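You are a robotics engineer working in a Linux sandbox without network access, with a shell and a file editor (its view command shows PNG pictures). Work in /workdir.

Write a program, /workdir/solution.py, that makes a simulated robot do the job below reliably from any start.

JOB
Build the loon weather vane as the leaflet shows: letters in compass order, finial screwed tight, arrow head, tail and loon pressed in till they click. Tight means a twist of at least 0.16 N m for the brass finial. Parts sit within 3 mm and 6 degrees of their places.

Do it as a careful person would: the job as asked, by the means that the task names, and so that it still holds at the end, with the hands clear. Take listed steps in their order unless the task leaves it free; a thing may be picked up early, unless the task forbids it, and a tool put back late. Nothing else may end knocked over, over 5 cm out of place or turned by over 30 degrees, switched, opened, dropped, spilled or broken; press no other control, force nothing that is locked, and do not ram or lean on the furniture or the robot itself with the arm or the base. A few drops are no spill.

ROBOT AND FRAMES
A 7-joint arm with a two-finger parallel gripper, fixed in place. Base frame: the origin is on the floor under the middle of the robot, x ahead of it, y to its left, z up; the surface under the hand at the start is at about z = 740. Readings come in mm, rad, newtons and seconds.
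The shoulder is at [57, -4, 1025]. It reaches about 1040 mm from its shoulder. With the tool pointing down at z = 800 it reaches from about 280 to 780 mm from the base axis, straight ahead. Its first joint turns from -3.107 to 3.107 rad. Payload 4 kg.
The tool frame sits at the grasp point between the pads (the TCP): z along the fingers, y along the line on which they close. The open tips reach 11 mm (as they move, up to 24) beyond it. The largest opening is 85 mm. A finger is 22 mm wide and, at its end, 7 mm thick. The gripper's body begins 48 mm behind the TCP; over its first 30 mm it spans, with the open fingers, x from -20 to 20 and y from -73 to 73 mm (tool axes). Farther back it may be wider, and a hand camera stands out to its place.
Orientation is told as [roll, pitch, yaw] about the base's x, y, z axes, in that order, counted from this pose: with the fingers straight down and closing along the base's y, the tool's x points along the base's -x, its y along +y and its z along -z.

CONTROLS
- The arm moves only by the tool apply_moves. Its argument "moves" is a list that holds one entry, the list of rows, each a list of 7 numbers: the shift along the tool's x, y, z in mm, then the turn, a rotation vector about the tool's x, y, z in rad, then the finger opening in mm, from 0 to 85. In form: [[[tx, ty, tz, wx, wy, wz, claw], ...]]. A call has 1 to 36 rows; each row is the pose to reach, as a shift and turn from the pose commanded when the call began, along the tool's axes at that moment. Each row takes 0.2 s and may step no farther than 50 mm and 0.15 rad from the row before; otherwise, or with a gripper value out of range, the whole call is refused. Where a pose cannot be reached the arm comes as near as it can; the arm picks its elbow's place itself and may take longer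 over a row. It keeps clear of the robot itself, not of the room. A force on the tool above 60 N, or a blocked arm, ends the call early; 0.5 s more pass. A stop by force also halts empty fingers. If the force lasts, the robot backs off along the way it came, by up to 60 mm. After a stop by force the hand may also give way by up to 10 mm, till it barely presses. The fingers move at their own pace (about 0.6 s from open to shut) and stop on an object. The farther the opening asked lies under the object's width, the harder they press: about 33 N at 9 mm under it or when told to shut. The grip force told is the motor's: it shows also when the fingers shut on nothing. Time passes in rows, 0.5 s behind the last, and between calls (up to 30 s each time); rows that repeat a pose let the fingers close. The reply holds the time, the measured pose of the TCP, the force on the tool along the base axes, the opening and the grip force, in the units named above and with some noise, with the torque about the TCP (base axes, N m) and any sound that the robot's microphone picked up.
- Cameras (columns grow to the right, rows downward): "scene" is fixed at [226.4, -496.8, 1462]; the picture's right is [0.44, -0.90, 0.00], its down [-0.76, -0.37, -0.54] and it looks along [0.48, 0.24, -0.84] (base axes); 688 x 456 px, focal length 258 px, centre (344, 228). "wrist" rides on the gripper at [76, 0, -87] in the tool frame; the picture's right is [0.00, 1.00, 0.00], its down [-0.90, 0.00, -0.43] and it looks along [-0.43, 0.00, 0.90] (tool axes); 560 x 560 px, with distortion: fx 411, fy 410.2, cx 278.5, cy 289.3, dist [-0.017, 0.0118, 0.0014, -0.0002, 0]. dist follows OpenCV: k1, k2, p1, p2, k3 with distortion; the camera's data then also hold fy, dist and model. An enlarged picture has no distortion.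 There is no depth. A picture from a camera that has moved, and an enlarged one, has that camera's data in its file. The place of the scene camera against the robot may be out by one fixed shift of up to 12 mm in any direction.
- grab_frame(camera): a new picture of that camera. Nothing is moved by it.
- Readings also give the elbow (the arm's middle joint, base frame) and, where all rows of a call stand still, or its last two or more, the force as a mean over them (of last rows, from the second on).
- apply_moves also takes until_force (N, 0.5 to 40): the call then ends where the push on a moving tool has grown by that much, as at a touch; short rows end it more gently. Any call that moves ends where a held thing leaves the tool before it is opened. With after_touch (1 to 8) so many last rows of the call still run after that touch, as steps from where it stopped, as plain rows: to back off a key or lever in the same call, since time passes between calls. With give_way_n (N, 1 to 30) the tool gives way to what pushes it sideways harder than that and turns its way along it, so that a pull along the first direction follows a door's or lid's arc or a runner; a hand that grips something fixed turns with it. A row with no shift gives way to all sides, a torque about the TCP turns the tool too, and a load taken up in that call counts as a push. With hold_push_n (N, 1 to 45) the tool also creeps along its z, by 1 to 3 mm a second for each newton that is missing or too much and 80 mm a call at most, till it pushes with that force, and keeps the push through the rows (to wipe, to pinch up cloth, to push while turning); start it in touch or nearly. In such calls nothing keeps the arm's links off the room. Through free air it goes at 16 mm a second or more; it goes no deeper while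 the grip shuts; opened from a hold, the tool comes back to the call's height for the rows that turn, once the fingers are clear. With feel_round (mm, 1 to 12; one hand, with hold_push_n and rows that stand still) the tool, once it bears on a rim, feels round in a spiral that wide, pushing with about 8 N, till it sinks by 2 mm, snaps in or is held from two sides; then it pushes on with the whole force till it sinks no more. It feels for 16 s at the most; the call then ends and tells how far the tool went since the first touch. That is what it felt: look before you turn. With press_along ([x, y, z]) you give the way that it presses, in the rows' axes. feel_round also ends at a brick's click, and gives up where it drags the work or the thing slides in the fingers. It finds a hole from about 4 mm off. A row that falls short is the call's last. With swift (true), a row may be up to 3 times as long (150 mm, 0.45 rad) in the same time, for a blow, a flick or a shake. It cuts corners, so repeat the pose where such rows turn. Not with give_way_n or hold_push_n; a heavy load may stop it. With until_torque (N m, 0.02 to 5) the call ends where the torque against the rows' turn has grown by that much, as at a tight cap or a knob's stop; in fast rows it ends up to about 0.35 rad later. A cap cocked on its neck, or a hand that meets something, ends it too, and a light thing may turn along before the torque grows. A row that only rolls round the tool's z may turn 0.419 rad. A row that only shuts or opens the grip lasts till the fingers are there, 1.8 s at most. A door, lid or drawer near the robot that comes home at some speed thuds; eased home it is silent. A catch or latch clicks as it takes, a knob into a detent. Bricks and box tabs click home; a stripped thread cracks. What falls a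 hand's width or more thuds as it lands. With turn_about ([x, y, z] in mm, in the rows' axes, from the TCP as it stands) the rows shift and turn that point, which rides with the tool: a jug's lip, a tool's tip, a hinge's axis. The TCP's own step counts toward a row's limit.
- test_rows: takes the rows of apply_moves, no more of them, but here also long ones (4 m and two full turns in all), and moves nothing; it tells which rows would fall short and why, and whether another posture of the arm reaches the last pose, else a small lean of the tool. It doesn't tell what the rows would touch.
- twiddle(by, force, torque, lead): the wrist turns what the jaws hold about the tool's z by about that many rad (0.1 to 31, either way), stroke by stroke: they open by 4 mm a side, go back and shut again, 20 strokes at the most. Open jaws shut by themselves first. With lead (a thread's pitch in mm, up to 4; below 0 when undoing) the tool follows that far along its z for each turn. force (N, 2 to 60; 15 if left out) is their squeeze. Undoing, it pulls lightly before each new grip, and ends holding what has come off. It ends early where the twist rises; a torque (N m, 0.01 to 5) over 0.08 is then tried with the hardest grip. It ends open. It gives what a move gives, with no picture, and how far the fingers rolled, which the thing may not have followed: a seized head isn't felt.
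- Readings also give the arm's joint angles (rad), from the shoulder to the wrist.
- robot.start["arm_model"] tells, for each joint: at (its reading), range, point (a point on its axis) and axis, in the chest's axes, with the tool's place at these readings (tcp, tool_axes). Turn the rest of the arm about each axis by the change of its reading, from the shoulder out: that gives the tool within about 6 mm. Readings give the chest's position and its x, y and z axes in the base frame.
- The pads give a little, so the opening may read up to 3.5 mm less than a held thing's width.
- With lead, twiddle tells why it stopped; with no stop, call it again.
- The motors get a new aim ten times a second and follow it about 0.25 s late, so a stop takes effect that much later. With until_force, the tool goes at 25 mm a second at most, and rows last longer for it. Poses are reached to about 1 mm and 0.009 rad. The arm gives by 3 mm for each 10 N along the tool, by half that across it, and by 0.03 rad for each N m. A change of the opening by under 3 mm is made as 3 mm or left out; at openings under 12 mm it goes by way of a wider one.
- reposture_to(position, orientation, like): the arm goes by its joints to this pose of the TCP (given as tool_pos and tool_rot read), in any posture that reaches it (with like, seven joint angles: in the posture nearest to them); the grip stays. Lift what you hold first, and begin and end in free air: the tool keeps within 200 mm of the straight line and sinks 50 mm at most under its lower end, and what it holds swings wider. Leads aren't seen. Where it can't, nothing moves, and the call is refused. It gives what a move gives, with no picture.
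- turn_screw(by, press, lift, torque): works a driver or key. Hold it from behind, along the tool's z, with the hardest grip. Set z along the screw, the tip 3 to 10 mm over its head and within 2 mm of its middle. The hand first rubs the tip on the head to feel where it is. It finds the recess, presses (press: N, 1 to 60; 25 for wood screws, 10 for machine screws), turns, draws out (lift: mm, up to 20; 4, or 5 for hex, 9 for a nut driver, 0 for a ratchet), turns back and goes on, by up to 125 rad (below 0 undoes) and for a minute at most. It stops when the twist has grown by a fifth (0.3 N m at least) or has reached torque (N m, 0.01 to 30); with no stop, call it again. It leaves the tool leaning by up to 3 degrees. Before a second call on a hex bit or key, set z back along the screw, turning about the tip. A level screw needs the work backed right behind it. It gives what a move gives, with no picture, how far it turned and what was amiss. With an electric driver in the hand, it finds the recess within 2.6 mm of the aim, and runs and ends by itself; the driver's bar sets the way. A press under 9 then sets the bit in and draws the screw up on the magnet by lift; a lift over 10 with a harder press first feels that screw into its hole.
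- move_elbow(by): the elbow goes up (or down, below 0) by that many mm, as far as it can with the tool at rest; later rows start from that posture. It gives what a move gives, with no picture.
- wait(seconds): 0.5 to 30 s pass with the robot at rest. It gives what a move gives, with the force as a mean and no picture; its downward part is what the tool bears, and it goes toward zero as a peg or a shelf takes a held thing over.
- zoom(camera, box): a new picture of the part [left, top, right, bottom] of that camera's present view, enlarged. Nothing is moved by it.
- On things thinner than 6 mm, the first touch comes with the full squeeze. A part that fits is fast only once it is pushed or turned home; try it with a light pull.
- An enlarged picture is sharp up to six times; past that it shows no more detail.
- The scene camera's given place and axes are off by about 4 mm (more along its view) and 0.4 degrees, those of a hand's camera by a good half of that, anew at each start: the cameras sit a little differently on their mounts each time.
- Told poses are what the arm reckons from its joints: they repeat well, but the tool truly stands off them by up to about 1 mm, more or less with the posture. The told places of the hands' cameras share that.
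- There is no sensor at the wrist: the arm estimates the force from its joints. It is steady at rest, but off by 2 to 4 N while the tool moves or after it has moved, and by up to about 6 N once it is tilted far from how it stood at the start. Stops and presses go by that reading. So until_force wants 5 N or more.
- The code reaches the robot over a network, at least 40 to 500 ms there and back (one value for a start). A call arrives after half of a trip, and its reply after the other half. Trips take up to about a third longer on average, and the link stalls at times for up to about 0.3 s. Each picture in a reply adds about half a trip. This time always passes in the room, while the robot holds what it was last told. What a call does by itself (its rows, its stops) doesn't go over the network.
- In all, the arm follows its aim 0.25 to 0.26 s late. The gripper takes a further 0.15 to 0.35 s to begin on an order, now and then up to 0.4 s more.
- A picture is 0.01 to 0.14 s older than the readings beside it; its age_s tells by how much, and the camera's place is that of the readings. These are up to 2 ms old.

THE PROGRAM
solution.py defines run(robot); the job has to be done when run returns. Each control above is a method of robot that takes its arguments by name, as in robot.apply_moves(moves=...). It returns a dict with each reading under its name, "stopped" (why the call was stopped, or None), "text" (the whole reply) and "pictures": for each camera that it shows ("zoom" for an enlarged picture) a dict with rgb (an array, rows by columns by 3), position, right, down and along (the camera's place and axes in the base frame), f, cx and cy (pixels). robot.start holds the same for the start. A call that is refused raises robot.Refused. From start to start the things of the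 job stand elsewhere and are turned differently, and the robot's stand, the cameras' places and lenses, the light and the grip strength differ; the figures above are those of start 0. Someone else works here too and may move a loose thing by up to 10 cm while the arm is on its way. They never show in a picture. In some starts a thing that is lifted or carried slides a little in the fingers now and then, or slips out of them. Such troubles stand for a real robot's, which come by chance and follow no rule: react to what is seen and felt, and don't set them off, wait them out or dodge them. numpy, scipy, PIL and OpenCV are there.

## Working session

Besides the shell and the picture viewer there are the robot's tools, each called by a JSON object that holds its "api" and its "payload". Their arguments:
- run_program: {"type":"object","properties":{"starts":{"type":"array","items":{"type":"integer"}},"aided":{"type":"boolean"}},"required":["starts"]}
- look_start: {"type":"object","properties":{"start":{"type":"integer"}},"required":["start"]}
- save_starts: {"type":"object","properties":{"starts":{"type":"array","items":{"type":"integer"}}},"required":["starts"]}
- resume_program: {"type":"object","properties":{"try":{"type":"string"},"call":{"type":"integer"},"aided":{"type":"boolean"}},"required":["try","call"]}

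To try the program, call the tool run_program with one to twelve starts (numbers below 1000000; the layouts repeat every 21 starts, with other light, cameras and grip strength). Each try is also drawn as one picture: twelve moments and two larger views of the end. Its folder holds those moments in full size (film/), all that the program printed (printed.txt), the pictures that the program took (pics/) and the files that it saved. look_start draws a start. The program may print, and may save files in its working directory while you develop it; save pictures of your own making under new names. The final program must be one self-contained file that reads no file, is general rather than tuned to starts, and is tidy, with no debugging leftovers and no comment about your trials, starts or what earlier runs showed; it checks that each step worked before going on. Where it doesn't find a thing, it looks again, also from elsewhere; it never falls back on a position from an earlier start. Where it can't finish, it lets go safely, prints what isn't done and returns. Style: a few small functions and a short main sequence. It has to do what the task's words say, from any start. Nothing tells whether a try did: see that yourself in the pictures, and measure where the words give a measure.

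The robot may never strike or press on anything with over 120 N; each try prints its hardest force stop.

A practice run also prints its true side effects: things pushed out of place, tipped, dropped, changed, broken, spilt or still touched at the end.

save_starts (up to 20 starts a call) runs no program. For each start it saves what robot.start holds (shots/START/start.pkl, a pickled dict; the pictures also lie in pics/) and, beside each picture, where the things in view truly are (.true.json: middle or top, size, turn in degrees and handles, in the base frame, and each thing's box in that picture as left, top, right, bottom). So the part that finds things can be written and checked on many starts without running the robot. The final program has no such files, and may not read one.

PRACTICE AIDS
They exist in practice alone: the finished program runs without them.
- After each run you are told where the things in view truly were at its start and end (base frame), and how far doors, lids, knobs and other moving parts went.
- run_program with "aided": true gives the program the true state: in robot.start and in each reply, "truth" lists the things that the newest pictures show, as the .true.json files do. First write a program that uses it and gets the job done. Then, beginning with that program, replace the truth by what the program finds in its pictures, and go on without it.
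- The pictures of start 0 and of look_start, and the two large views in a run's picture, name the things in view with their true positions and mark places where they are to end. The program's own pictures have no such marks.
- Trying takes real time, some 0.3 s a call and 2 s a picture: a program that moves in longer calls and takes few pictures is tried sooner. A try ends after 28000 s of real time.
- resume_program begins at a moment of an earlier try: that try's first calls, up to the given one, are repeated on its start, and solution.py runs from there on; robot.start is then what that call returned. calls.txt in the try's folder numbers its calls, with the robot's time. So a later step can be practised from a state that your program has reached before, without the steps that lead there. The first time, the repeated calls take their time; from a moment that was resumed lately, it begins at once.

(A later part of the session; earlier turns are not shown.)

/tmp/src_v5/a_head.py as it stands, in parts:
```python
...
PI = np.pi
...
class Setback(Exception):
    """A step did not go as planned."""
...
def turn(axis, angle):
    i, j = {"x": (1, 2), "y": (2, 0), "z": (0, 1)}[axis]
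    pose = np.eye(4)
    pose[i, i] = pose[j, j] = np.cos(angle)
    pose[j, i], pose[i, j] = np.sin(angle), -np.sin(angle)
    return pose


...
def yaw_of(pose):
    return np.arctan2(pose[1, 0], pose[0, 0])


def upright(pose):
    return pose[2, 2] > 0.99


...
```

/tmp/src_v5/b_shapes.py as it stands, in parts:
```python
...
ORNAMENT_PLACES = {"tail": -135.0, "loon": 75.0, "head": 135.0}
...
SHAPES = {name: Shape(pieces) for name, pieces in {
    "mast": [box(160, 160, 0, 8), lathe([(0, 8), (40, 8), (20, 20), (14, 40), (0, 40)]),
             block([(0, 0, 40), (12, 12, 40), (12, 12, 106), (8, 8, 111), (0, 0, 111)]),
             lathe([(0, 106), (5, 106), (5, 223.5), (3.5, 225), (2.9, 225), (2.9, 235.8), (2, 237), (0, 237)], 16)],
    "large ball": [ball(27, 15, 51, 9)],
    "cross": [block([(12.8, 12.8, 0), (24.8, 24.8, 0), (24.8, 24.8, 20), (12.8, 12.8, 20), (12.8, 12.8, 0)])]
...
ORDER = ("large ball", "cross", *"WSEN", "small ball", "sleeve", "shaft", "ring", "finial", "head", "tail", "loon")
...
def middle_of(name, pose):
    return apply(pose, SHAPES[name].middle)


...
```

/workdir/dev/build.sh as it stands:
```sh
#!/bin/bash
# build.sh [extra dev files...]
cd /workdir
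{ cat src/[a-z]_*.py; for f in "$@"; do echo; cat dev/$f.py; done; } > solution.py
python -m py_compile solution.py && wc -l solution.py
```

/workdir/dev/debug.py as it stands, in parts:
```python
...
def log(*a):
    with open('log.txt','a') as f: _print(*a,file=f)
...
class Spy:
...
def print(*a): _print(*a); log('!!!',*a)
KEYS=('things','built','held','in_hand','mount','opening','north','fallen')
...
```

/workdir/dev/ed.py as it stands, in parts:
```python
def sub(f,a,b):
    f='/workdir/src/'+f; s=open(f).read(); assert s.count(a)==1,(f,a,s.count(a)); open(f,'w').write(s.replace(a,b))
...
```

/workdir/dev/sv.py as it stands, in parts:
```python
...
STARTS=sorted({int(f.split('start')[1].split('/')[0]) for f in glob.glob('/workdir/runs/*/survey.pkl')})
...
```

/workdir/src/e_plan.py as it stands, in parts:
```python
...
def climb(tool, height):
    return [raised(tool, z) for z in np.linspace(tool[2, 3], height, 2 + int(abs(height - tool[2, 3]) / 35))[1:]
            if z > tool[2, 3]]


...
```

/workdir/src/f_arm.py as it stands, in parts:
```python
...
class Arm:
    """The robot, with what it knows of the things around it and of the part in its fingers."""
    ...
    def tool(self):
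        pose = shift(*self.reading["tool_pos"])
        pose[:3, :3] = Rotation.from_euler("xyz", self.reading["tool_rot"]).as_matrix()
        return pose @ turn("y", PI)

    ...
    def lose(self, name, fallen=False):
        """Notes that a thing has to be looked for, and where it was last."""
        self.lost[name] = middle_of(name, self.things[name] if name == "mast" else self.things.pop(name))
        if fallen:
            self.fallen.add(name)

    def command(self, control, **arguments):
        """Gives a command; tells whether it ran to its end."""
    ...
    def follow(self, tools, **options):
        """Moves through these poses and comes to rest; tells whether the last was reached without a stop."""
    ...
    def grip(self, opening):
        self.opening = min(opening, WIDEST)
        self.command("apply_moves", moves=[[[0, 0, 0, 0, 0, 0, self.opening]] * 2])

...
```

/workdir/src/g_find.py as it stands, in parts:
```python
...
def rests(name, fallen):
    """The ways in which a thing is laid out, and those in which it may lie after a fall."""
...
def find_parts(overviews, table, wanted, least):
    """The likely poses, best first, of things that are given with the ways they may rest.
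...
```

```bash
cd /workdir && cat src/h_job.py src/i_main.py; cat dev/res.py dev/ev.sh dev/lg.sh dev/s4.py dev/ed.py
```

```text
# ---------------------------------------------------------------- handling parts

CLEAR = 0.5


def measure(arm, name, spread, frame=None):
    """Looks at a thing and corrects its pose if it shows clearly; tells whether it did."""
    shape, pose = SHAPES[name], arm.things[name]
    view = arm.look(middle_of(name, pose), 2 * shape.radius + 25, name)
    pose, share = fit(shape, pose, [view], spread, frame)
    if share > CLEAR:
        arm.note(name, pose)
    return share > CLEAR


def view_held(arm):
    name, shape = arm.held, SHAPES[arm.held]
    if shape.radius > 100:
        return arm.look(apply(arm.tool, (0, 0, 12)), 130, name)
    return arm.look(middle_of(name, arm.things[name]), 2 * shape.radius + 25, name)


def refit_held(arm, shape, view, least, margin):
    """Takes the held part to have slid if that fits the picture better by the margin; tells whether it shows."""
    pose, pads, rolls = arm.things[arm.held], arm.tool @ shift(z=12), 0.1 if "ball" in arm.held else 0.003
    unmoved = fine_fit(shape, pose, [view], np.array([0.1, 0.3, 0.1, 0.003, 0.002, 0.003]), pads)[1]
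    pose, share = fit(shape, pose, [view], (7, 0.3, 7, rolls, 0.65, rolls), pads)
    if share > max(unmoved + margin, least):
        arm.things[arm.held], arm.in_hand = pose, inverse(arm.tool) @ pose
    return max(unmoved, share) > least


def measure_held(arm):
    """Finds how the part lies between the pads now; tells whether it shows."""
    view = view_held(arm)
    return refit_held(arm, arm.tracing, view, 0.6, 0.08) or refit_held(arm, SHAPES[arm.held], view, CLEAR, 0.15)


def take_hold(arm, name, grasp):
    """Notes how the part lies between the pads and traces its edges, by which a later slide will show."""
    askew = untwist(inverse(arm.tool) @ arm.things[name] @ grasp.tool)
    arm.held, arm.in_hand = name, twist(askew * (1, 0, 1, 0, 1, 0)) @ inverse(grasp.tool)
    arm.things[name] = arm.tool @ arm.in_hand
    view = view_held(arm)
    seen = refit_held(arm, SHAPES[name], view, CLEAR, 0.2)
    arm.tracing = Tracing(SHAPES[name], arm.things[name], view) if seen else SHAPES[name]


def aim_at(arm, name, reach):
    """Corrects where a resting part is and how it is turned; if it isn't there, nor are those in the same holder."""
    pose = arm.things[name]
    if not measure(arm, name, (reach, reach, 0, 0, 0, 0 if name in ROUND and upright(pose) else 0.13)):
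        mates = [other for other in STANDS if STANDS[other] == STANDS.get(name) and name not in arm.fallen]
        for other in {name, *mates} & arm.things.keys() - set(arm.built):
            arm.lose(other)
        raise Setback(f"the {name} isn't where it was")


def reach_for(arm, name, grasp):
    """Brings the open fingers round a part and shuts them."""
    arm.grip(grasp.width + FINGER_ROOM)
    arm.travel(backed_off(arm.things[name] @ grasp.tool, STANDOFF))
    aim_at(arm, name, 10)
    arm.slide(backed_off(arm.things[name] @ grasp.tool, 35))
    aim_at(arm, name, 2)
    tool = arm.things[name] @ grasp.tool
    arm.settle(backed_off(tool, 35), 1.5)
    if arm.slide(tool, 5, until_force=10):
        arm.settle(tool, 0.8)
    if np.linalg.norm(arm.tool[:3, 3] - tool[:3, 3]) < 3:
        arm.grip(0)
        if abs(arm.width - grasp.width) < 4:
            return
        arm.grip(grasp.width + FINGER_ROOM)
    arm.slide(backed_off(tool, STANDOFF), 15)
    if name not in arm.built:
        arm.lose(name, fallen=True)
    raise Setback(f"missed the {name}")


def pick(arm, name, move):
    arm.things[name] = move.pose
    reach_for(arm, name, move.grasp)
    take_hold(arm, name, move.grasp)
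    arm.slide(shift(z=LIFT) @ arm.tool, 12)


def release(arm):
    arm.held = None
    arm.grip(arm.width + RELEASE_ROOM + 1)
    arm.slide(backed_off(arm.tool, RETREAT), 15)


def hover_over(arm, seats, rise, margin=0):
    """Carries the held part to rise above the seat that is easiest for the way it is held; gives that seat."""
    grasp = Grasp(inverse(arm.in_hand), round(arm.width), 0)
    seat = placing(Obstacles(arm.things, arm.held), seats, grasp, rise)[1]
    if seat is None:
        raise Setback(f"can't bring the {arm.held} to its place as it is held")
    goal = shift(z=rise) @ seat @ grasp.tool
    arm.travel(raised(goal, goal[2, 3] + margin) if margin else goal)
    if not measure_held(arm) and not measure_held(arm):
        raise Setback(f"can't see how the {arm.held} lies in the fingers")
    return seat


def bring_down(arm, seat, depth, force):
    """Lowers the held part from just above its entry until it bears; gives how far it stays above the seat."""
    goal = seat @ inverse(arm.in_hand)
    arm.settle(shift(z=depth + 4) @ goal)
    arm.slide(shift(z=-7) @ goal, 3 if depth < 45 else 5, until_force=force)
    measure_held(arm)
    return arm.things[arm.held][2, 3] - seat[2, 3]


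def nudges(arm, seat):
    """Yields the seat and places around it, for a part that has landed on a rim."""
    along, across = unit(np.cross(arm.tool[:3, 1], UP)), arm.tool[:3, 1]
    for step in (0 * along, 2 * along, -2 * along, 2 * across, -2 * across, 4 * along, -4 * along):
        yield shift(*step) @ seat


def set_down(arm, seats):
    """Puts the held part on the table or into a stand."""
    name = arm.held
    seat = hover_over(arm, seats, 25)
    in_stand, hover = name in STANDS and upright(seat), arm.tool
    for seat in nudges(arm, seat):
        if bring_down(arm, seat, TAB_LENGTH - 2 if in_stand else 2, 6) < (4 if in_stand else 12):
            release(arm)
            arm.things[name] = shift(*seat[:2, 3], TABLE_TOP) @ turn("z", yaw_of(seat)) @ rests(name, False)[0] if in_stand else seat
            return arm.fallen.add(name)
        arm.slide(shift(z=hover[2, 3] - arm.tool[2, 3]) @ arm.tool, 5)
    raise Setback(f"can't set the {name} down")


def lay_aside(arm):
    """Lowers the held part onto a free place, however it lies in the fingers, and lets go."""
    name, obstacles, bodies = arm.held, Obstacles(arm.things, arm.held), arm.bodies()
    options = []
    for place, heading, lean in itertools.product(free_places(arm.things, name), range(12), np.arange(-3, 4) * 0.3):
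        tool = aimed(heading * PI / 6, lean)
        points = apply(tool @ arm.in_hand, SHAPES[name].corners)
        tool = shift(*place - (*points.mean(0)[:2], points[:, 2].min() - 25)) @ tool
        options.append((tool, np.ptp(points[:, 2]) / 20, [tool]))
    tool = obstacles.easiest(options, bodies)[1]
    if tool is None:
        raise Setback(f"found no place for the {name}")
    arm.travel(tool)
    arm.slide(shift(z=-45) @ tool, 3, until_force=6)
    release(arm)
    arm.lose(name, fallen=True)



# ---------------------------------------------------------------- building the vane

def facing(cross, direction):
    """The cross's pose with its x along the arm that is nearest to this direction."""
    return min(turned_alike("cross", cross), key=lambda pose: abs(wrap(yaw_of(pose) - direction)))


def seats_for(things, name, north):
    """The poses that the part may have on the vane; north is the direction of the cross's arm for the N."""
    if name in ORNAMENT_PLACES:
        return [things["shaft"] @ shift(ORNAMENT_PLACES[name], 0, SOCKET_TOP)]
    if name in STACK:
        seat = things["mast"] @ shift(z=STACK[name])
        if name == "shaft":
            return [shift(*seat[:3, 3]) @ turn("z", yaw_of(facing(things["cross"], north - PI / 2)))]
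        return turned_alike(name, seat)
    bar = facing(things["cross"], north - "NESW".index(name) * PI / 2)
    return [bar @ shift(CROSS_REACH, 0, SOCKET_TOP) @ turn("z", PI if name in "SW" else 0)]


def depth_of(name):
    """How far above its seat a part can first meet the vane."""
    return MAST_TOP - STACK[name] if name in STACK else {"head": 35, "tail": 31}.get(name, TAB_LENGTH + 4)


def rise_of(name):
    return depth_of(name) + (5 if name == "finial" else 12)


def direct_move(things, name, north):
    grasps = None
    if name == "finial":
        grasps = [Grasp(shift(z=21) @ aimed(0, lean) @ shift(z=17 - tip_at(27)), 27, 50 * lean)
                  for lean in np.arange(9) * 0.015]
    return choose_move(things, name, seats_for(things, name, north), rise_of(name), grasps)


def choose_north(things):
    """The arm of the cross for the N that makes the letters and the arrow easiest to put on."""
    def trouble(north):
        later = {**things, "cross": things["mast"] @ shift(z=STACK["cross"])}
        later["shaft"] = seats_for(later, "shaft", north)[0]
        moves = [direct_move(later, name, north) for name in STANDS if name in things]
        arrow = Bodies([np.concatenate([apply(seats_for(later, name, north)[0], SHAPES[name].points)
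                                        for name in ORNAMENT_PLACES])])
        gap = arrow.distances(apply(things["leaflet"], SHAPES["leaflet"].points), 40.0).min()
        return sum(move.cost if move else 20 for move in moves) + (40 - gap) ** 2 / 100
    return min(yaw_of(things["mast"]) + np.arange(4) * PI / 2, key=trouble)


def fetch(arm, name):
    """Takes the part in a grasp that leads to its seat, setting it down on the way if none does from where it lies."""
    for _ in range(3):
        move = direct_move(arm.things, name, arm.north)
        if move:
            return pick(arm, name, move)
        move = choose_detour(arm.things, name, lambda things: direct_move(things, name, arm.north))
        pick(arm, name, move)
        set_down(arm, move.seats)
    raise Setback(f"found no grasp for the {name}")


def levelled(things, name):
    """The pose of the cross or the shaft without the tilt and shift that its play allows."""
    return shift(*apply(things["mast"], (0, 0, STACK[name]))) @ turn("z", yaw_of(things[name]))


def measure_swing(arm, most):
    """Finds where the shaft, which turns freely, points now."""
    arm.note("shaft", levelled(arm.things, "shaft"))
    if not measure(arm, "shaft", (0.9, 0.9, 0.5, 0.01, 0.04, most), arm.things["shaft"] @ shift(z=14)):
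        arm.lose("mast")
        raise Setback("the shaft isn't where it was")


def peek_at(arm, host, entry):
    """Pictures of the stud or socket under the held part, from the pose on either side that shows it best."""
    points, hover = apply(arm.things[host], SHAPES[host].points), arm.tool
    points = points[np.argsort(np.linalg.norm(points - entry, axis=1))[:40]]
    obstacles, bodies, screens, views = Obstacles(arm.things, arm.held), arm.bodies(), arm.screens(host), []
    level = turn("z", yaw_of(hover @ turn("z", -PI / 2)) + PI / 2)
    for side in (-1, 1):
        options = []
        for step in itertools.product((-50, -25, 0, 25), (20 * side, 40 * side), (0, 20)):
            tool = shift(*apply(level, step)) @ hover
            view = arm.expected_view(tool)
            unseen = hidden(view, points, np.concatenate([screens, arm.hand_screens(tool)])) | ~view.shows(points, 30)
            options.append((tool, 5 * unseen.mean() + (abs(step[0]) + step[2] - abs(step[1])) / 150, [tool]))
        peek = obstacles.easiest(options, bodies)[1]
        if peek is not None:
            arm.slide(peek, 25)
            views.append(arm.look(entry - (0, 0, 8), 70, host))
    arm.slide(hover, 25)
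    return views


def measure_entry(arm, host, entry):
    """Corrects the pose of the mast, the cross or the shaft from close to where the held part is to enter."""
    views = peek_at(arm, host, entry)
    if host == "mast":
        pose, share = fit(SHAPES[host], arm.things[host], views, (8, 8, 0.9, 0, 0, 0), shift(*entry))
    else:
        pose = levelled(arm.things, host)
        hub = shift(*middle_of(host, pose)) @ turn("z", np.arctan2(*(entry - pose[:3, 3])[1::-1]))
        pose, share = fit(SHAPES[host], pose, views, (3, 0.9, 0.5, 0.015, 0.045, 0.065), hub)
    if share < CLEAR:
        arm.lose("mast")
        raise Setback(f"the {host} isn't where it was")
    arm.note(host, pose)


def level_seats(arm):
    """The held part's seats, upright and at the height that they have when nothing tips in its play."""
    host = HOSTS[arm.held]
    height = arm.things["mast"][2, 3] + (STACK[arm.held] if host == "mast" else STACK[host] + SOCKET_TOP)
    return [shift(*seat[:2, 3], height) @ turn("z", yaw_of(seat)) for seat in seats_for(arm.things, arm.held, arm.north)]


def line_up(arm):
    """Brings the held part over its entry and measures both; gives its seat."""
    name, host = arm.held, HOSTS[arm.held]
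    hover_over(arm, level_seats(arm), rise_of(name), 20)
    if host == "shaft":
        measure_swing(arm, 0.45)
    seat = hover_over(arm, level_seats(arm), rise_of(name))
    measure_entry(arm, host, apply(seat, (0, 0, depth_of(name) if host == "mast" else 0)))
    measure_held(arm)
    return min(level_seats(arm), key=lambda pose: angle_between(pose, seat))


def press_home(arm):
    """Presses harder and harder until the tab snaps in; tells whether it did or, failing a sound, resists a pull."""
    for force in (12, 18, 25, 32):
        if "snap" in arm.sounds:
            break
        arm.slide(shift(z=-force / 2 - 8) @ arm.tool, 1.5, until_force=force)
        arm.slide(shift(z=1) @ arm.tool)
    return "snap" in arm.sounds or not arm.slide(shift(z=20) @ arm.tool, 1.5, until_force=8)


def screw_tight(arm):
    """Turns the finial down until it resists the twist; tells whether it did."""
    tight = False
    for _ in range(6):
        if not tight:
            arm.command("twiddle", by=25, force=25, torque=0.24, lead=1.0)
            tight = "twist" in str(arm.reading["stopped"])
    if not tight:
        arm.grip(0)
    return tight


def insert(arm):
    """Seats the held part; where it lands on a rim it is drawn back and aimed anew. Gives the seat."""
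    name = arm.held
    for nudge in (0, 0, 2, -2, 4, -4):
        seat = line_up(arm)
        hover, arm.sounds = arm.tool, ""
        aside = nudge * unit(np.cross(hover[:3, 1], UP))
        if bring_down(arm, shift(*aside) @ seat, depth_of(name), 8) < (9 if name == "finial" else 4):
            if screw_tight(arm) if name == "finial" else name not in ORNAMENT_PLACES or press_home(arm):
                return seat
        arm.slide(shift(z=hover[2, 3] - arm.tool[2, 3]) @ arm.tool, 5, until_force=20)
    raise Setback(f"the {name} doesn't go home")


def seen_at(arm, name, seat):
    """Tells whether the part shows at this seat, from here or from one of two other sides."""
    spread = (2, 2, 3) if name in STACK else (4, 4, 7)
    for look in range(3):
        arm.things[name] = seat
        if look:
            arm.travel(side_view(arm, name, elsewhere=True))
        seen = measure(arm, name, (*spread, 0.015, 0.015, 0 if name in ROUND else 0.1))
        if seen and abs(arm.things[name][2, 3] - seat[2, 3]) < spread[2] + 1:
            arm.things[name] = arm.things[name] if name in STACK else seat
            return True
    arm.lose(name, fallen=True)
    return False


def put_on(arm, name):
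    if arm.held != name:
        fetch(arm, name)
    seat = insert(arm)
    release(arm)
    arm.things[name] = seat if name in STACK else seats_for(arm.things, name, arm.north)[0]
    if name not in ORNAMENT_PLACES and not seen_at(arm, name, arm.things[name]):
        raise Setback(f"the {name} isn't on its seat")
    arm.built.append(name)


def point_arrow_east(arm, tolerance):
    """Looks where the arrow points and swings it back by its bar if that is too far from east."""
    grasps = [Grasp(shift(-80, 0, 11) @ aimed(heading, lean) @ shift(z=6 - tip_at(8)), 8, abs(lean))
              for heading in FACES for lean in np.arange(-3, 7) * 0.13]
    for _ in range(4):
        arm.travel(lookout(arm.things["mast"][:3, 3]))
        measure_swing(arm, PI)
        pose = levelled(arm.things, "shaft")
        swing = wrap(yaw_of(seats_for(arm.things, "shaft", arm.north)[0]) - yaw_of(pose))
        if abs(swing) < tolerance:
            return
        arc = [pose @ turn("z", angle) for angle in np.linspace(0, np.clip(swing, -1.2, 1.2), 13)]
        move = choose_move(arm.things, "shaft", arc[-1:], 0, grasps)
        if move is None:
            break
        reach_for(arm, "shaft", move.grasp)
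        on_shaft = inverse(levelled(arm.things, "shaft")) @ arm.tool
        arm.follow([step @ on_shaft for step in arc[1:]], until_force=10)
        arm.note("shaft", arm.tool @ inverse(on_shaft))
        release(arm)
    print("The arrow does not point east.")


def check_vane(arm):
    """Looks the finished vane over; a letter or an ornament that has come off counts as loose again."""
    point_arrow_east(arm, 0.06)
    for name in STANDS:
        if not seen_at(arm, name, arm.things[name]):
            arm.built.remove(name)
            raise Setback(f"the {name} has come off")


def get_ready(arm):
    """Checks the hand's camera and finds the table, on which everything is still to be found."""
    arm.calibrate()
    views = [View(p["rgb"], camera_of(p), p["f"], (p["cx"], p["cy"])) for p in arm.robot.start["pictures"].values()]
    arm.things["table"] = find_table(views)
    arm.lost = dict.fromkeys(("leaflet", "mast", *ORDER), arm.things["table"][:3, 3])


def take_stock(arm):
    """Finds what is lost; a part that slipped over the vane may have fallen onto its seat."""
    arm.rise()
    if "mast" not in arm.things:
        survey(arm)
    name = next((name for name in ORDER if name not in arm.built), None)
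    if name in arm.fallen and name in arm.lost and name not in ("finial", *ORNAMENT_PLACES):
        place, seat = arm.lost[name], seats_for(arm.things, name, arm.north)[0]
        if np.linalg.norm((place - seat[:3, 3])[:2]) < 60 and seen_at(arm, name, seat):
            del arm.lost[name]
            arm.built.append(name)
    if arm.lost:
        search(arm)
    if "cross" not in arm.built:
        arm.north = choose_north(arm.things)
    if "shaft" in arm.built:
        point_arrow_east(arm, PI if arm.held else 0.3)


def stand_clear(arm):
    """Lays aside what is still in the fingers and raises the hand."""
    for step in (lay_aside, Arm.rise)[not arm.held:]:
        try:
            step(arm)
        except (Setback, arm.robot.Refused) as setback:
            print("Setback:", setback)


def run(robot):
    arm, setbacks, stuck_with = Arm(robot), [], None
    get_ready(arm)
    while len(setbacks) < 25 and not (len(setbacks) >= 4 and len(set(setbacks[-4:])) == 1):
        try:
            take_stock(arm)
            for name in ORDER:
                if name not in arm.built:
                    put_on(arm, name)
            check_vane(arm)
            break
        except (Setback, robot.Refused) as setback:
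            print("Setback:", setback)
            setbacks.append(str(setback))
            if arm.held and arm.held == stuck_with:
                stand_clear(arm)
            stuck_with = arm.held
    stand_clear(arm)
    missing = [name for name in ORDER if name not in arm.built]
    print("Not done: " + ", ".join(missing) if missing else "The weather vane is built.")
# res.py run part  -> writes dev/state.py, prints the call number
import sys,glob,pickle,base64
f=sorted(glob.glob(f'/workdir/runs/{sys.argv[1]}/state_*_{sys.argv[2]}.pkl'),key=lambda f:int(f.split('state_')[1].split('_')[0]))[0]; n=int(f.split('state_')[1].split('_')[0])
S=pickle.load(open(f,'rb')); S['lens']={**S['lens'],'rgb':None}
open('/workdir/dev/state.py','w').write(f"FIRST={n}\nSTATE={base64.b64encode(pickle.dumps(S))!r}\n"); print('call',n)
#!/bin/bash
# ev.sh run : events only
grep -nE "^ *\* moved|!!!|GAP|=====|SLID|NOT|PICK|heard" /workdir/runs/$1/log.txt | sed -E 's/ q=\[[^]]*\]//; s/ T=\[[^]]*\]//; s/ +/ /g; s/\[ /[/g; s/\.0([], ])/\1/g' | cut -c1-${W:-150}
#!/bin/bash
# lg.sh run [from-pattern] [to-pattern]  : compact log
f=/workdir/runs/$1/log.txt
if [ -n "$2" ]; then awk -v a="$2" -v b="${3:-ZZZZ}" '$0~a{p=1} p&&$0~b&&!($0~a){exit} p' $f; else cat $f; fi | sed -E 's/ q=\[[^]]*\]//; s/ T=\[[^]]*\]//; s/apply_m //; s/ +/ /g; s/\[ /[/g' | cut -c1-${W:-210}
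from sv import *
import sys
for st in map(int,sys.argv[1:]) if sys.argv[1:] else STARTS:
    V,T,d=tiles_of(st); t0=time.time()
    table=find_table(V); O=[o for o in (Overview(v,table) for v in V) if o.wood>0.03]
    P=find_parts(O,table,{"leaflet": [turn("z", yaw_of(table) - PI / 2)], "mast": [np.eye(4)]},.04)
    P.update(find_parts(O,table,{n:rests(n,False) for n in ORDER},.15)); out=[]
    for n in ('mast',)+ORDER:
        if n not in P: out.append(n+' MISSING'); continue
        c=[m for m in ('NESW' if n in 'NESW' else [n]) if TN[m] in T]
        if not c: continue
        e=min(np.linalg.norm(middle_of(n,P[n])-T[TN[m]]['centre']) for m in c)
        dy=np.degrees(wrap(yaw_of(P[n])-np.radians(T[TN[n]]['yaw']))) if n in('shaft','tail','head','loon') else 0
        if e>4 or abs(dy)>5: out.append(f'{n} e={e:.0f} dy={dy:.0f}')
    L=inverse(table)@P['leaflet'] if 'leaflet' in P else np.eye(4)
    print(st,out,L[:2,3].round(),round(np.degrees(yaw_of(L))),f'{time.time()-t0:.0f}s',flush=True)
def sub(f,a,b):
    f='/workdir/src/'+f; s=open(f).read(); assert s.count(a)==1,(f,a,s.count(a)); open(f,'w').write(s.replace(a,b))
def cut(f,a,b,new):
    """replace from a up to (not including) b; b None = end"""
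    f='/workdir/src/'+f; s=open(f).read(); assert s.count(a)==1,(f,a,s.count(a)); i=s.index(a); j=len(s) if b is None else s.index(b,i+1)
    open(f,'w').write(s[:i]+new+s[j:])
```

```bash
cd /workdir && python - <<'E'
s=open('dev/debug.py').read()
i=s.index("KEYS=(")
s=s[:i]+'''KEYS=('things','built','held','in_hand','mount','opening','north','fallen','lost')
def _save(arm,tag): _pk.dump({**{k:getattr(arm,k) for k in KEYS},'lens':{**arm.lens,'rgb':None}},open(f'state_{arm.robot._n}_{tag.replace(" ","")}.pkl','wb'))
_put_on=put_on
def put_on(arm,name):
    _save(arm,name); log('=====',name,f'cpu={_tm.process_time():.0f}'); _put_on(arm,name)
_find_lost=find_lost
def find_lost(arm,views):
    log('===== find_lost',list(arm.lost),'fallen',arm.fallen,f'cpu={_tm.process_time():.0f}'); was=list(arm.lost); _find_lost(arm,views)
    log('  FOUND',{n:middle_of(n,arm.things[n]).round(1).tolist() for n in was if n not in arm.lost},'left',list(arm.lost))
_take_stock=take_stock; _SKIP=['STATE' in globals() and not globals().get('STOCK')]
def take_stock(arm):
    if _SKIP[0]: _SKIP[0]=False; return
    _save(arm,'stock'); log('===== stock',f'cpu={_tm.process_time():.0f}'); _take_stock(arm)
_set_down=set_down
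def set_down(arm,seats):
    log('SETDOWN',arm.held,seats[0][:3,3],upright(seats[0])); return _set_down(arm,seats)
_init=Arm.__init__
def _new_init(arm,robot):
    ARM[0]=None
    if 'STATE' in globals():
        import base64
        S=_pk.loads(base64.b64decode(STATE)); S['lens']['rgb']=np.zeros((560,560,3),np.uint8)
        arm.robot=Spy(robot); arm.sounds=''; arm.fallen=set(); arm.lost={}; arm.__dict__.update(S); arm.tracing=SHAPES.get(arm.held); arm.command('wait',seconds=0.5)
    else: _init(arm,Spy(robot))
    ARM[0]=arm
Arm.__init__=_new_init
if 'STATE' in globals():
    def get_ready(arm): pass
# practice drops: DROP = {part: height in mm above the pick at which the fingers open}
_pick2=pick
def pick(arm,name,m):
    _pick2(arm,name,m)
    D=globals().get('DROP',{})
    if name in D:
        h=D.pop(name); log('DROP',name,h)
        arm.follow(climb(arm.tool,arm.tool[2,3]+h))
        arm.held=None; arm.grip(arm.width+25); arm.command('wait',seconds=1.0); arm.grip(0); arm.lose(name,fallen=True)
        raise Setback(f'the {name} slipped out of the fingers (practice)')
_run=run
def run(robot):
    try: _run(robot)
    except BaseException as e:
        import traceback; log('!!! CRASH',traceback.format_exc()); raise
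'''
open('dev/debug.py','w').write(s)
s=open('dev/s4.py').read()
s=s.replace('''P=find_parts(O,table,{"leaflet": [turn("z", yaw_of(table) - PI / 2)], "mast": [np.eye(4)]},.04)
    P.update(find_parts(O,table,{n:rests(n,False) for n in ORDER},.15)); out=[]''','''P=find_parts(O,table,{"leaflet": [turn("z", yaw_of(table) - PI / 2)], "mast": [np.eye(4)]},.04)
    P.update(find_parts(O,table,{n:rests(n,False) for n in ORDER},.12)); out=[]; P={n:p[0] for n,p in P.items()}''')
open('dev/s4.py','w').write(s)
E
sed -i 's/|PICK|heard"/|PICK|SETDOWN|DROP|FOUND|heard"/' dev/ev.sh
cat dev/sv.py; cat dev/p4.py; cat dev/p5.py; ls runs | tail -8
```

```text
from lay import *
def mosaic(v,k):
    T=[View(cv2.imdecode(t[0],1),np.eye(4),t[1],(t[2]-.5,t[3]-.5)) for t in v['tiles']]; n=int(len(T)**.5)
    # equalise exposure from the seams
    A=[np.r_[np.ones(n*n)]*.1]; b=[np.zeros(3)]
    L=[np.log(t.rgb.astype(np.float32)+1) for t in T]
    for i in range(n):
        for j in range(n):
            a=i*n+j
            if j+1<n: r=np.zeros(n*n); r[a]=1; r[a+1]=-1; A.append(r); b.append(np.median(L[a+1][:,0]-L[a][:,-1],0))
            if i+1<n: r=np.zeros(n*n); r[a]=1; r[a+n]=-1; A.append(r); b.append(np.median(L[a+n][0]-L[a][-1],0))
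    g=np.exp(np.linalg.lstsq(np.array(A),np.array(b),rcond=None)[0])
    f=T[4].focal; c=T[4].centre+560; N=560*n
    u=np.stack(np.meshgrid(np.arange(N),np.arange(N)),-1); ray=(u-c)/f
    im=np.zeros((N,N,3),np.float32); best=np.full((N,N),-1e9)
    for t,gg in zip(T,g):
        px=t.centre+t.focal*ray; m=np.minimum(px,559-px).min(-1); ok=m>best
        im[ok]=(sample(t.rgb,px)*gg)[ok]; best=np.maximum(best,m)
    return np.clip(im,0,255).astype(np.uint8),f,c
def survey_of(st,k=1):
    f=sorted(glob.glob(f'/workdir/runs/*_start{st}/survey.pkl'))[-1]; cache=f[:-4]+'_m.pk'
    if not os.path.exists(cache):
        d=pickle.load(open(f,'rb'))
        for v in d['views']: v['m']=mosaic(v,3); del v['tiles']
        pickle.dump(d,open(cache,'wb'))
    d=pickle.load(open(cache,'rb')); V=[]
    for v in d['views']:
        im,f_,c=v['m']; s=k/3
        if s!=1: im=cv2.resize(im,None,fx=s,fy=s,interpolation=cv2.INTER_AREA)
        w=View(im,v['camera'],f_*s,(c+.5)*s-.5); w.screens=apply(v['tool'],fingers_at(85).triangles); w.hand=[apply(v['tool'],g) for g in fingers_at(85).groups]; V.append(w)
    T=truth_of(st); T.update(d['truth'])
    return V,T,d
STARTS=sorted({int(f.split('start')[1].split('/')[0]) for f in glob.glob('/workdir/runs/*/survey.pkl')})
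def tiles_of(st):
    f=sorted(glob.glob(f'/workdir/runs/*_start{st}/survey.pkl'))[-1]; d=pickle.load(open(f,'rb')); V=[]
    for v in d['views']:
        for t in v['tiles']:
            w=View(cv2.imdecode(t[0],1),v['camera'],t[1],(t[2]-.5,t[3]-.5)); w.screens=apply(v['tool'],fingers_at(85).triangles); V.append(w)
    T=truth_of(st); T.update(d['truth'])
    return V,T,d
# random drops, ideal robot: p4.py seed0 seed1 [part]
exec(open('p3.py').read().split("if __name__=='__main__':\n    ims")[0])
def case(seed,only=None):
    rng=np.random.default_rng(seed); st=[s for s in range(20) if s!=13][seed%19]; arm=Ideal(st); arm.things=th=world(st)
    f=f'/tmp/north{st}.pk'
    if not os.path.exists(f): pickle.dump(choose_north(th),open(f,'wb'))
    arm.north=load(f); name=only or ORDER[rng.integers(len(ORDER))]
    for n in ORDER[:ORDER.index(name)]: th[n]=seats_for(th,n,arm.north)[0]; arm.built.append(n)
    pts=cKDTree(Obstacles(th,name).points); R=rests(name,True)
    R=R[1:3] if name in STANDS else R
    while True:
        r=R[rng.integers(len(R))]; r=turn('z',rng.uniform(0,2*PI))@r; p=middle_of(name,th[name])[:2]+rng.normal(0,60,2)
        P=shift(*p-middle_of(name,r)[:2],740)@r; q=apply(inverse(th['table']),apply(P,SHAPES[name].corners))
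        if pts.query(apply(P,SHAPES[name].points))[0].min()>3 and (abs(q[:,:2])<np.array(TABLE_SIZE)/2-10).all() and not (abs(apply(inverse(th['mast']),(*p,740))[:2])<80).all() and not (abs(apply(inverse(th['leaflet']),(*p,740))[:2])<(210,96)).all(): break
    th[name]=P; arm.fallen.add(name); return arm,name,st
if __name__=='__main__':
  for seed in (range(int(sys.argv[1]),int(sys.argv[2])) if sys.argv[1].isdigit() else eval(sys.argv[1])):
    arm,name,st=case(seed,sys.argv[3] if sys.argv[3:] else None); t0=time.process_time(); OUT.clear(); arm.rise(); th=dict(arm.things)
    try: put_on(arm,name)
    except Setback as e: OUT.append(f'**{e}**'); cv2.imwrite(f'/tmp/fail{seed}.png',draw(th,f'{seed} {name}'))
    print(seed,st,'up' if upright(th[name]) else 'flat',' '.join(OUT),f'| cpu {time.process_time()-t0:.0f}s',flush=True)
exec(open('p4.py').read().split("if __name__=='__main__':\n  for seed")[0])
import faulthandler; faulthandler.dump_traceback_later(100,exit=True)
seed=int(sys.argv[1]); arm,name,st=case(seed); th=arm.things; print(name,st)
ob,poses=Obstacles(th,name),lying_alike(name,th[name])
def d(g): return f'{np.degrees(np.arctan2(g.tool[2,0],-g.tool[2,2])):.0f}w{g.width}'
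import collections
t=time.time(); G=[g for g in grasps_of(name) if picking(ob,poses,g)[1] is not None]; print(len(G),collections.Counter(map(d,G)),time.time()-t)
free={'table':th['table']}; pl=free_places(th,name)[0]; A=shift(*-middle_of(name,th[name])[:2],-740)@th[name]
G=[g for g in grasps_of(name) if picking(Obstacles(free),[shift(*pl)@turn('z',k*PI/6)@A for k in range(12)],g)[1] is not None]; print('free',collections.Counter(map(d,G)))
print('seat',collections.Counter(d(g) for g in G if placing(ob,seats_for(th,name,arm.north),g,rise_of(name))[1] is not None))
if name in STANDS: print('stand',collections.Counter(d(g) for g in G if placing(ob,standing_stops(th,name,[]),g,25)[1] is not None))
if len(sys.argv)>2: arm.rise(); put_on(arm,name)
018_start2
019_start2
020_start2
021_start2
022_start0
022_start1
022_start10
022_start9
```

```bash
cd /workdir/dev && export OMP_NUM_THREADS=1 OPENBLAS_NUM_THREADS=1 && python - <<'E'
from ed import *
sub('i_main.py','''    if name in arm.fallen and name in arm.lost and name not in ("finial", *ORNAMENT_PLACES):
''','''    if arm.built and name in arm.fallen & arm.lost.keys() and name not in ("finial", *ORNAMENT_PLACES):
''') if False else None
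sub('i_main.py','''    if name in arm.fallen and name in arm.lost and name not in ("finial", *ORNAMENT_PLACES):
''','''    if name in arm.fallen & arm.lost.keys() - {"finial", *ORNAMENT_PLACES} and "mast" not in arm.lost:
''')
E
cd /workdir && dev/build.sh && cd dev && python -c "
from sv import *
print(STARTS)" && (timeout 500 python s4.py 0 2 4 6 8 10 12 14 16 18 > /tmp/s4a.txt 2>&1 & timeout 500 python s4.py 1 3 5 7 9 11 13 15 17 19 > /tmp/s4b.txt 2>&1; wait); cat /tmp/s4a.txt /tmp/s4b.txt
```

```text
1773 solution.py
[0, 1, 2, 3, 4, 6, 7, 8, 11, 13, 14, 15, 17, 18]
0 ['head e=5 dy=4'] [208.  58.] -93 42s
2 [] [224. -66.] -89 43s
4 ['finial e=4 dy=0'] [224.  45.] -87 39s
6 [] [231. -64.] -90 41s
8 [] [222.  58.] -94 47s
Traceback (most recent call last):
  File "/workdir/dev/s4.py", line 4, in <module>
    V,T,d=tiles_of(st); t0=time.time()
          ~~~~~~~~^^^^
  File "/workdir/dev/sv.py", line 35, in tiles_of
    f=sorted(glob.glob(f'/workdir/runs/*_start{st}/survey.pkl'))[-1]; d=pickle.load(open(f,'rb')); V=[]
      ~~~~~~~~~~~~~~~~~~~~~~~~~~~~~~~~~~~~~~~~~~~~~~~~~~~~~~~~~~^^^^
IndexError: list index out of range
1 [] [216. -70.] -90 46s
3 [] [233. -66.] -89 42s
Traceback (most recent call last):
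  File "/workdir/dev/s4.py", line 4, in <module>
    V,T,d=tiles_of(st); t0=time.time()
          ~~~~~~~~^^^^
  File "/workdir/dev/sv.py", line 35, in tiles_of
    f=sorted(glob.glob(f'/workdir/runs/*_start{st}/survey.pkl'))[-1]; d=pickle.load(open(f,'rb')); V=[]
      ~~~~~~~~~~~~~~~~~~~~~~~~~~~~~~~~~~~~~~~~~~~~~~~~~~~~~~~~~~^^^^
IndexError: list index out of range
```

```bash
cd /workdir/dev && export OMP_NUM_THREADS=1 OPENBLAS_NUM_THREADS=1 && grep -n "arm.lost.keys()" ../src/i_main.py && (timeout 500 python s4.py 7 11 13 14 > /tmp/s4a.txt 2>&1 & timeout 500 python s4.py 15 17 18 > /tmp/s4b.txt 2>&1; wait); cat /tmp/s4a.txt /tmp/s4b.txt; cd .. && dev/build.sh debug
```

```text
241:    if name in arm.fallen & arm.lost.keys() - {"finial", *ORNAMENT_PLACES} and "mast" not in arm.lost:
7 [] [220.  23.] -94 35s
11 [] [234.  34.] -88 28s
13 [] [214.  -1.] -89 29s
14 [] [196. -13.] -97 25s
15 [] [173.  18.] -93 35s
17 [] [218.  62.] -91 30s
18 [] [218. 101.] -87 29s
1898 solution.py
```

{"api": "run_program", "payload": {"starts": [1,10,18,19,0,3], "aided": true}}

```text
start 1: the program ran to its end; ended at 1718 s after 857 calls; force stops 0; side effects: none; picture: runs/023_start1/film.png
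truly, at the start (base frame, mm): weather vane mast middle [600.0, 229.0, 858.0], turned -78.0 degrees; large copper ball middle [752.0, 313.0, 765.0], turned 86.0 degrees; compass cross middle [680.0, 522.0, 750.0], turned -23.0 degrees; north letter middle [456.0, 409.0, 780.0], turned -93.0 degrees; east letter middle [463.0, 549.0, 780.0], turned -93.0 degrees; south letter middle [452.0, 339.0, 780.0], turned -93.0 degrees; west letter middle [459.0, 479.0, 781.0], turned -93.0 degrees; small copper ball middle [446.0, 131.0, 758.0], turned 43.0 degrees; long brass sleeve middle [490.0, 76.0, 761.0], turned -117.0 degrees; arrow shaft middle [739.0, -110.0, 754.0], turned -59.0 degrees; white bearing ring middle [453.0, -81.0, 744.0], turned 87.0 degrees; brass finial middle [494.0, 625.0, 754.0], turned -69.0 degrees; arrow head middle [600.0, -174.0, 777.0], turned -87.0 degrees; loon figure middle [593.0, -62.0, 804.0], turned -87.0 degrees; arrow tail middle [586.0, 52.0, 776.0], turned -87.0 degrees; letter holder middle [457.0, 444.0, 752.0], turned -93.0 degrees
truly, at the end (base frame, mm): weather vane mast middle [600.0, 229.0, 858.0], turned -78.0 degrees; large copper ball middle [601.0, 230.0, 805.0], turned 63.0 degrees; compass cross middle [600.0, 229.0, 841.0], turned 12.0 degrees; north letter middle [696.0, 249.0, 866.0], turned 12.0 degrees; east letter middle [619.0, 133.0, 866.0], turned -78.0 degrees; south letter middle [504.0, 210.0, 866.0], turned 12.0 degrees; west letter middle [581.0, 326.0, 867.0], turned -78.0 degrees; small copper ball middle [600.0, 230.0, 869.0], turned 28.0 degrees; long brass sleeve middle [601.0, 229.0, 907.0], turned 4.0 degrees; arrow shaft middle [600.0, 229.0, 942.0], turned -77.0 degrees; white bearing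 ring middle [600.0, 229.0, 960.0], turned -166.0 degrees; brass finial middle [600.0, 229.0, 989.0], turned -123.0 degrees; arrow head middle [635.0, 75.0, 933.0], turned -77.0 degrees; loon figure middle [593.0, -62.0, 804.0], turned -87.0 degrees; arrow tail middle [472.0, -281.0, 762.0], turned 2.0 degrees
Setback: the sleeve doesn't go home
Setback: the shaft isn't where it was
Setback: can't bring the tail to its place as it is held
Setback: can't bring the tail to its place as it is held
Setback: the tail slipped out of the fingers
Setback: can't find the tail
Setback: the tail lies where no grasp leads on
Setback: the tail lies where no grasp leads on
Setback: the tail lies where no grasp leads on
Setback: the tail lies where no grasp leads on
Not done: tail, loon

start 10: the program ran to its end; ended at 871 s after 480 calls; force stops 0; side effects: none; picture: runs/023_start10/film.png
truly, at the start (base frame, mm): weather vane mast middle [668.0, -127.0, 858.0], turned 63.0 degrees; large copper ball middle [515.0, 10.0, 765.0], turned 102.0 degrees; compass cross middle [868.0, 32.0, 750.0], turned 141.0 degrees; north letter middle [714.0, 170.0, 780.0], turned -135.0 degrees; east letter middle [813.0, 269.0, 780.0], turned -135.0 degrees; south letter middle [665.0, 120.0, 780.0], turned -135.0 degrees; west letter middle [764.0, 220.0, 781.0], turned -135.0 degrees; small copper ball middle [447.0, -198.0, 758.0], turned -3.0 degrees; long brass sleeve middle [460.0, -91.0, 761.0], turned 9.0 degrees; arrow shaft middle [499.0, -461.0, 754.0], turned 41.0 degrees; white bearing ring middle [321.0, -245.0, 744.0], turned 28.0 degrees; brass finial middle [703.0, 250.0, 754.0], turned 161.0 degrees; arrow head middle [352.0, -384.0, 777.0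], turned -135.0 degrees; loon figure middle [431.0, -305.0, 804.0], turned -135.0 degrees; arrow tail middle [512.0, -224.0, 776.0], turned -135.0 degrees; ornament holder middle [435.0, -300.0, 763.0], turned -135.0 degrees
truly, at the end (base frame, mm): weather vane mast middle [610.0, -180.0, 862.0], turned 107.0 degrees; large copper ball middle [607.0, -182.0, 809.0], turned 171.0 degrees; compass cross middle [609.0, -180.0, 845.0], turned -163.0 degrees; north letter middle [517.0, -209.0, 875.0], turned -162.0 degrees; east letter middle [581.0, -87.0, 870.0], turned 107.0 degrees; south letter middle [704.0, -151.0, 865.0], turned -163.0 degrees; west letter middle [668.0, -139.0, 756.0], turned 168.0 degrees; small copper ball middle [610.0, -180.0, 872.0], turned -172.0 degrees; long brass sleeve middle [612.0, -180.0, 911.0], turned 155.0 degrees; arrow shaft middle [419.0, -592.0, 754.0], turned -150.0 degrees; white bearing ring middle [321.0, -245.0, 744.0], turned 28.0 degrees; brass finial middle [703.0, 250.0, 754.0], turned 161.0 degrees; arrow head middle [345.0, -390.0, 777.0], turned -135.0 degrees; loon figure middle [425.0, -309.0, 804.0], turned -135.0 degrees; arrow tail middle [501.0, -226.0, 776.0], turned -125.0 degrees
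Setback: the cross slipped out of the fingers
Setback: the mast isn't where it was
Setback: the mast isn't where it was
Setback: the mast isn't where it was
Setback: the mast isn't where it was
Not done: shaft, ring, finial, head, tail, loon

start 18: the program ran to its end; ended at 1491 s after 884 calls; force stops 0; side effects: none; picture: runs/023_start18/film.png
truly, at the start (base frame, mm): weather vane mast middle [397.0, 439.0, 858.0], turned 51.0 degrees; large copper ball middle [539.0, 193.0, 765.0], turned 175.0 degrees; compass cross middle [325.0, 714.0, 750.0], turned 125.0 degrees; north letter middle [188.0, 557.0, 780.0], turned -44.0 degrees; east letter middle [88.0, 655.0, 780.0], turned -44.0 degrees; south letter middle [238.0, 508.0, 780.0], turned -44.0 degrees; west letter middle [138.0, 606.0, 781.0], turned -44.0 degrees; small copper ball middle [516.0, 607.0, 758.0], turned 92.0 degrees; long brass sleeve middle [730.0, 137.0, 761.0], turned 33.0 degrees; arrow shaft middle [733.0, 434.0, 754.0], turned -60.0 degrees; white bearing ring middle [532.0, 287.0, 744.0], turned -92.0 degrees; brass finial middle [110.0, 551.0, 754.0], turned 152.0 degrees; arrow head middle [702.0, 242.0, 777.0], turned -61.0 degrees; loon figure middle [648.0, 340.0, 804.0], turned -61.0 degrees; arrow tail middle [593.0, 440.0, 776.0], turned -61.0 degrees; ornament holder middle [645.0, 346.0, 763.0], turned -61.0 degrees
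truly, at the end (base frame, mm): weather vane mast middle [397.0, 439.0, 858.0], turned 51.0 degrees; large copper ball middle [397.0, 438.0, 805.0], turned 32.0 degrees; compass cross middle [397.0, 439.0, 841.0], turned 140.0 degrees; north letter middle [321.0, 501.0, 866.0], turned 140.0 degrees; east letter middle [459.0, 514.0, 866.0], turned 51.0 degrees; south letter middle [472.0, 376.0, 866.0], turned 140.0 degrees; west letter middle [334.0, 363.0, 867.0], turned 50.0 degrees; small copper ball middle [397.0, 439.0, 869.0], turned 68.0 degrees; long brass sleeve middle [396.0, 438.0, 907.0], turned -66.0 degrees; arrow shaft middle [396.0, 439.0, 941.0], turned 49.0 degrees; white bearing ring middle [396.0, 439.0, 960.0], turned 63.0 degrees; brass finial middle [397.0, 439.0, 989.0], turned -1.0 degrees; arrow head middle [672.0, 67.0, 764.0], turned 60.0 degrees; loon figure middle [648.0, 340.0, 804.0], turned -61.0 degrees; arrow tail middle [593.0, 440.0, 776.0], turned -61.0 degrees; ornament holder middle [645.0, 346.0, 763.0], turned -61.0 degrees
Setback: the cross isn't where it was
Setback: can't bring the head to its place as it is held
Setback: can't bring the head to its place as it is held
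Setback: can't find the head
Setback: can't find the head
Setback: can't find the head
Setback: can't find the head
Not done: head, tail, loon

start 19: the program ran to its end; ended at 2488 s after 1495 calls; force stops 0; side effects: none; picture: runs/023_start19/film.png
truly, at the start (base frame, mm): weather vane mast middle [615.0, -344.0, 858.0], turned 28.0 degrees; large copper ball middle [352.0, -388.0, 765.0], turned -156.0 degrees; compass cross middle [770.0, -172.0, 750.0], turned -43.0 degrees; north letter middle [646.0, -58.0, 780.0], turned -133.0 degrees; east letter middle [742.0, 44.0, 780.0], turned -133.0 degrees; south letter middle [598.0, -109.0, 780.0], turned -133.0 degrees; west letter middle [694.0, -7.0, 781.0], turned -133.0 degrees; small copper ball middle [540.0, -157.0, 758.0], turned 121.0 degrees; long brass sleeve middle [273.0, -499.0, 761.0], turned -180.0 degrees; arrow shaft middle [540.0, -704.0, 754.0], turned -164.0 degrees; white bearing ring middle [221.0, -509.0, 744.0], turned -50.0 degrees; brass finial middle [893.0, 7.0, 754.0], turned 39.0 degrees; arrow head middle [244.0, -620.0, 777.0], turned -140.0 degrees; loon figure middle [329.0, -548.0, 804.0], turned -140.0 degrees; arrow tail middle [417.0, -475.0, 776.0], turned -140.0 degrees; ornament holder middle [334.0, -544.0, 763.0], turned -140.0 degrees
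truly, at the end (base frame, mm): weather vane mast middle [615.0, -344.0, 858.0], turned 28.0 degrees; large copper ball middle [616.0, -344.0, 805.0], turned 39.0 degrees; compass cross middle [615.0, -343.0, 841.0], turned -152.0 degrees; east letter middle [661.0, -430.0, 866.0], turned -62.0 degrees; south letter middle [529.0, -389.0, 866.0], turned 28.0 degrees; west letter middle [569.0, -257.0, 867.0], turned -62.0 degrees; small copper ball middle [540.0, -157.0, 758.0], turned 121.0 degrees; long brass sleeve middle [273.0, -499.0, 761.0], turned -180.0 degrees; arrow shaft middle [540.0, -704.0, 754.0], turned -164.0 degrees; white bearing ring middle [221.0, -509.0, 744.0], turned -50.0 degrees; brass finial middle [893.0, 7.0, 754.0], turned 39.0 degrees; arrow head middle [244.0, -620.0, 777.0], turned -140.0 degrees; loon figure middle [329.0, -548.0, 804.0], turned -140.0 degrees; arrow tail middle [417.0, -475.0, 776.0], turned -140.0 degrees
Setback: can't bring the N to its place as it is held
Setback: can't bring the N to its place as it is held
Setback: can't find the N
Setback: can't find the N
Setback: can't bring the N to its place as it is held
Setback: can't bring the N to its place as it is held
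Setback: can't find the N
Setback: can't find the N
Setback: can't find the N
Setback: can't bring the N to its place as it is held
Setback: can't bring the N to its place as it is held
Setback: can't find the N
Setback: can't find the N
Setback: can't find the N
Setback: can't find the N
Not done: N, small ball, sleeve, shaft, ring, finial, head, tail, loon

start 0: the program ran to its end; ended at 1166 s after 534 calls; force stops 0; side effects: none; picture: runs/023_start0/film.png
truly, at the start (base frame, mm): weather vane mast middle [612.0, -186.0, 858.0], turned -98.0 degrees; large copper ball middle [378.0, -157.0, 765.0], turned 32.0 degrees; compass cross middle [588.0, 171.0, 750.0], turned 76.0 degrees; north letter middle [397.0, 62.0, 780.0], turned -87.0 degrees; east letter middle [390.0, 202.0, 780.0], turned -87.0 degrees; south letter middle [401.0, -8.0, 780.0], turned -87.0 degrees; west letter middle [394.0, 132.0, 781.0], turned -87.0 degrees; small copper ball middle [391.0, -573.0, 758.0], turned 127.0 degrees; long brass sleeve middle [349.0, -644.0, 761.0], turned -143.0 degrees; arrow shaft middle [671.0, -542.0, 754.0], turned 123.0 degrees; white bearing ring middle [456.0, -236.0, 744.0], turned -138.0 degrees; brass finial middle [321.0, 89.0, 754.0], turned 122.0 degrees; arrow head middle [472.0, -619.0, 777.0], turned -97.0 degrees; loon figure middle [485.0, -507.0, 804.0], turned -97.0 degrees; arrow tail middle [499.0, -394.0, 776.0], turned -97.0 degrees; letter holder middle [395.0, 97.0, 752.0], turned -87.0 degrees
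truly, at the end (base frame, mm): weather vane mast middle [612.0, -186.0, 858.0], turned -98.0 degrees; large copper ball middle [612.0, -186.0, 805.0], turned -141.0 degrees; compass cross middle [612.0, -186.0, 841.0], turned -98.0 degrees; north letter middle [709.0, -200.0, 866.0], turned -8.0 degrees; east letter middle [599.0, -283.0, 866.0], turned -97.0 degrees; south letter middle [515.0, -173.0, 866.0], turned -8.0 degrees; west letter middle [625.0, -89.0, 867.0], turned -98.0 degrees; small copper ball middle [613.0, -186.0, 869.0], turned 0.0 degrees; long brass sleeve middle [613.0, -186.0, 907.0], turned -15.0 degrees; arrow shaft middle [612.0, -186.0, 942.0], turned -99.0 degrees; white bearing ring middle [613.0, -186.0, 960.0], turned 154.0 degrees; brass finial middle [612.0, -186.0, 989.0], turned -65.0 degrees; arrow head middle [586.0, -342.0, 933.0], turned -100.0 degrees; loon figure middle [485.0, -507.0, 804.0], turned -97.0 degrees; arrow tail middle [365.0, -323.0, 765.0], turned -150.0 degrees
Setback: the W isn't on its seat
Setback: the finial isn't where it was
Setback: can't bring the tail to its place as it is held
Setback: can't bring the tail to its place as it is held
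Setback: can't bring the tail to its place as it is held
Setback: can't bring the tail to its place as it is held
Not done: tail, loon

start 3: the program ran to its end; ended at 1664 s after 829 calls; force stops 0; side effects: none; picture: runs/023_start3/film.png
truly, at the start (base frame, mm): weather vane mast middle [583.0, 379.0, 858.0], turned -142.0 degrees; large copper ball middle [391.0, 202.0, 765.0], turned -66.0 degrees; compass cross middle [594.0, 688.0, 750.0], turned 13.0 degrees; north letter middle [354.0, 480.0, 780.0], turned -83.0 degrees; east letter middle [338.0, 619.0, 780.0], turned -83.0 degrees; south letter middle [363.0, 410.0, 780.0], turned -83.0 degrees; west letter middle [346.0, 549.0, 781.0], turned -83.0 degrees; small copper ball middle [590.0, 219.0, 758.0], turned 0.0 degrees; long brass sleeve middle [420.0, 56.0, 761.0], turned 71.0 degrees; arrow shaft middle [620.0, -38.0, 754.0], turned 76.0 degrees; white bearing ring middle [381.0, -63.0, 744.0], turned -128.0 degrees; brass finial middle [325.0, 727.0, 754.0], turned -21.0 degrees; arrow head middle [474.0, -40.0, 777.0], turned -99.0 degrees; loon figure middle [491.0, 70.0, 804.0], turned -99.0 degrees; arrow tail middle [509.0, 183.0, 776.0], turned -99.0 degrees; ornament holder middle [492.0, 76.0, 763.0], turned -99.0 degrees
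truly, at the end (base frame, mm): weather vane mast middle [584.0, 380.0, 858.0], turned -142.0 degrees; large copper ball middle [583.0, 380.0, 805.0], turned -28.0 degrees; compass cross middle [584.0, 379.0, 841.0], turned -52.0 degrees; north letter middle [523.0, 457.0, 866.0], turned 128.0 degrees; east letter middle [661.0, 440.0, 866.0], turned 38.0 degrees; south letter middle [643.0, 302.0, 866.0], turned 128.0 degrees; west letter middle [506.0, 319.0, 867.0], turned 38.0 degrees; small copper ball middle [584.0, 379.0, 869.0], turned -160.0 degrees; long brass sleeve middle [583.0, 380.0, 907.0], turned 150.0 degrees; arrow shaft middle [584.0, 380.0, 942.0], turned 37.0 degrees; white bearing ring middle [583.0, 380.0, 960.0], turned 149.0 degrees; brass finial middle [584.0, 380.0, 989.0], turned -111.0 degrees; arrow head middle [710.0, 475.0, 934.0], turned 37.0 degrees; loon figure middle [491.0, 70.0, 804.0], turned -99.0 degrees; arrow tail middle [640.0, -50.0, 765.0], turned 0.0 degrees
Setback: the sleeve doesn't go home
Setback: the sleeve doesn't go home
Setback: can't bring the tail to its place as it is held
Setback: can't bring the tail to its place as it is held
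Setback: can't bring the tail to its place as it is held
Setback: can't bring the tail to its place as it is held
Not done: tail, loon
```

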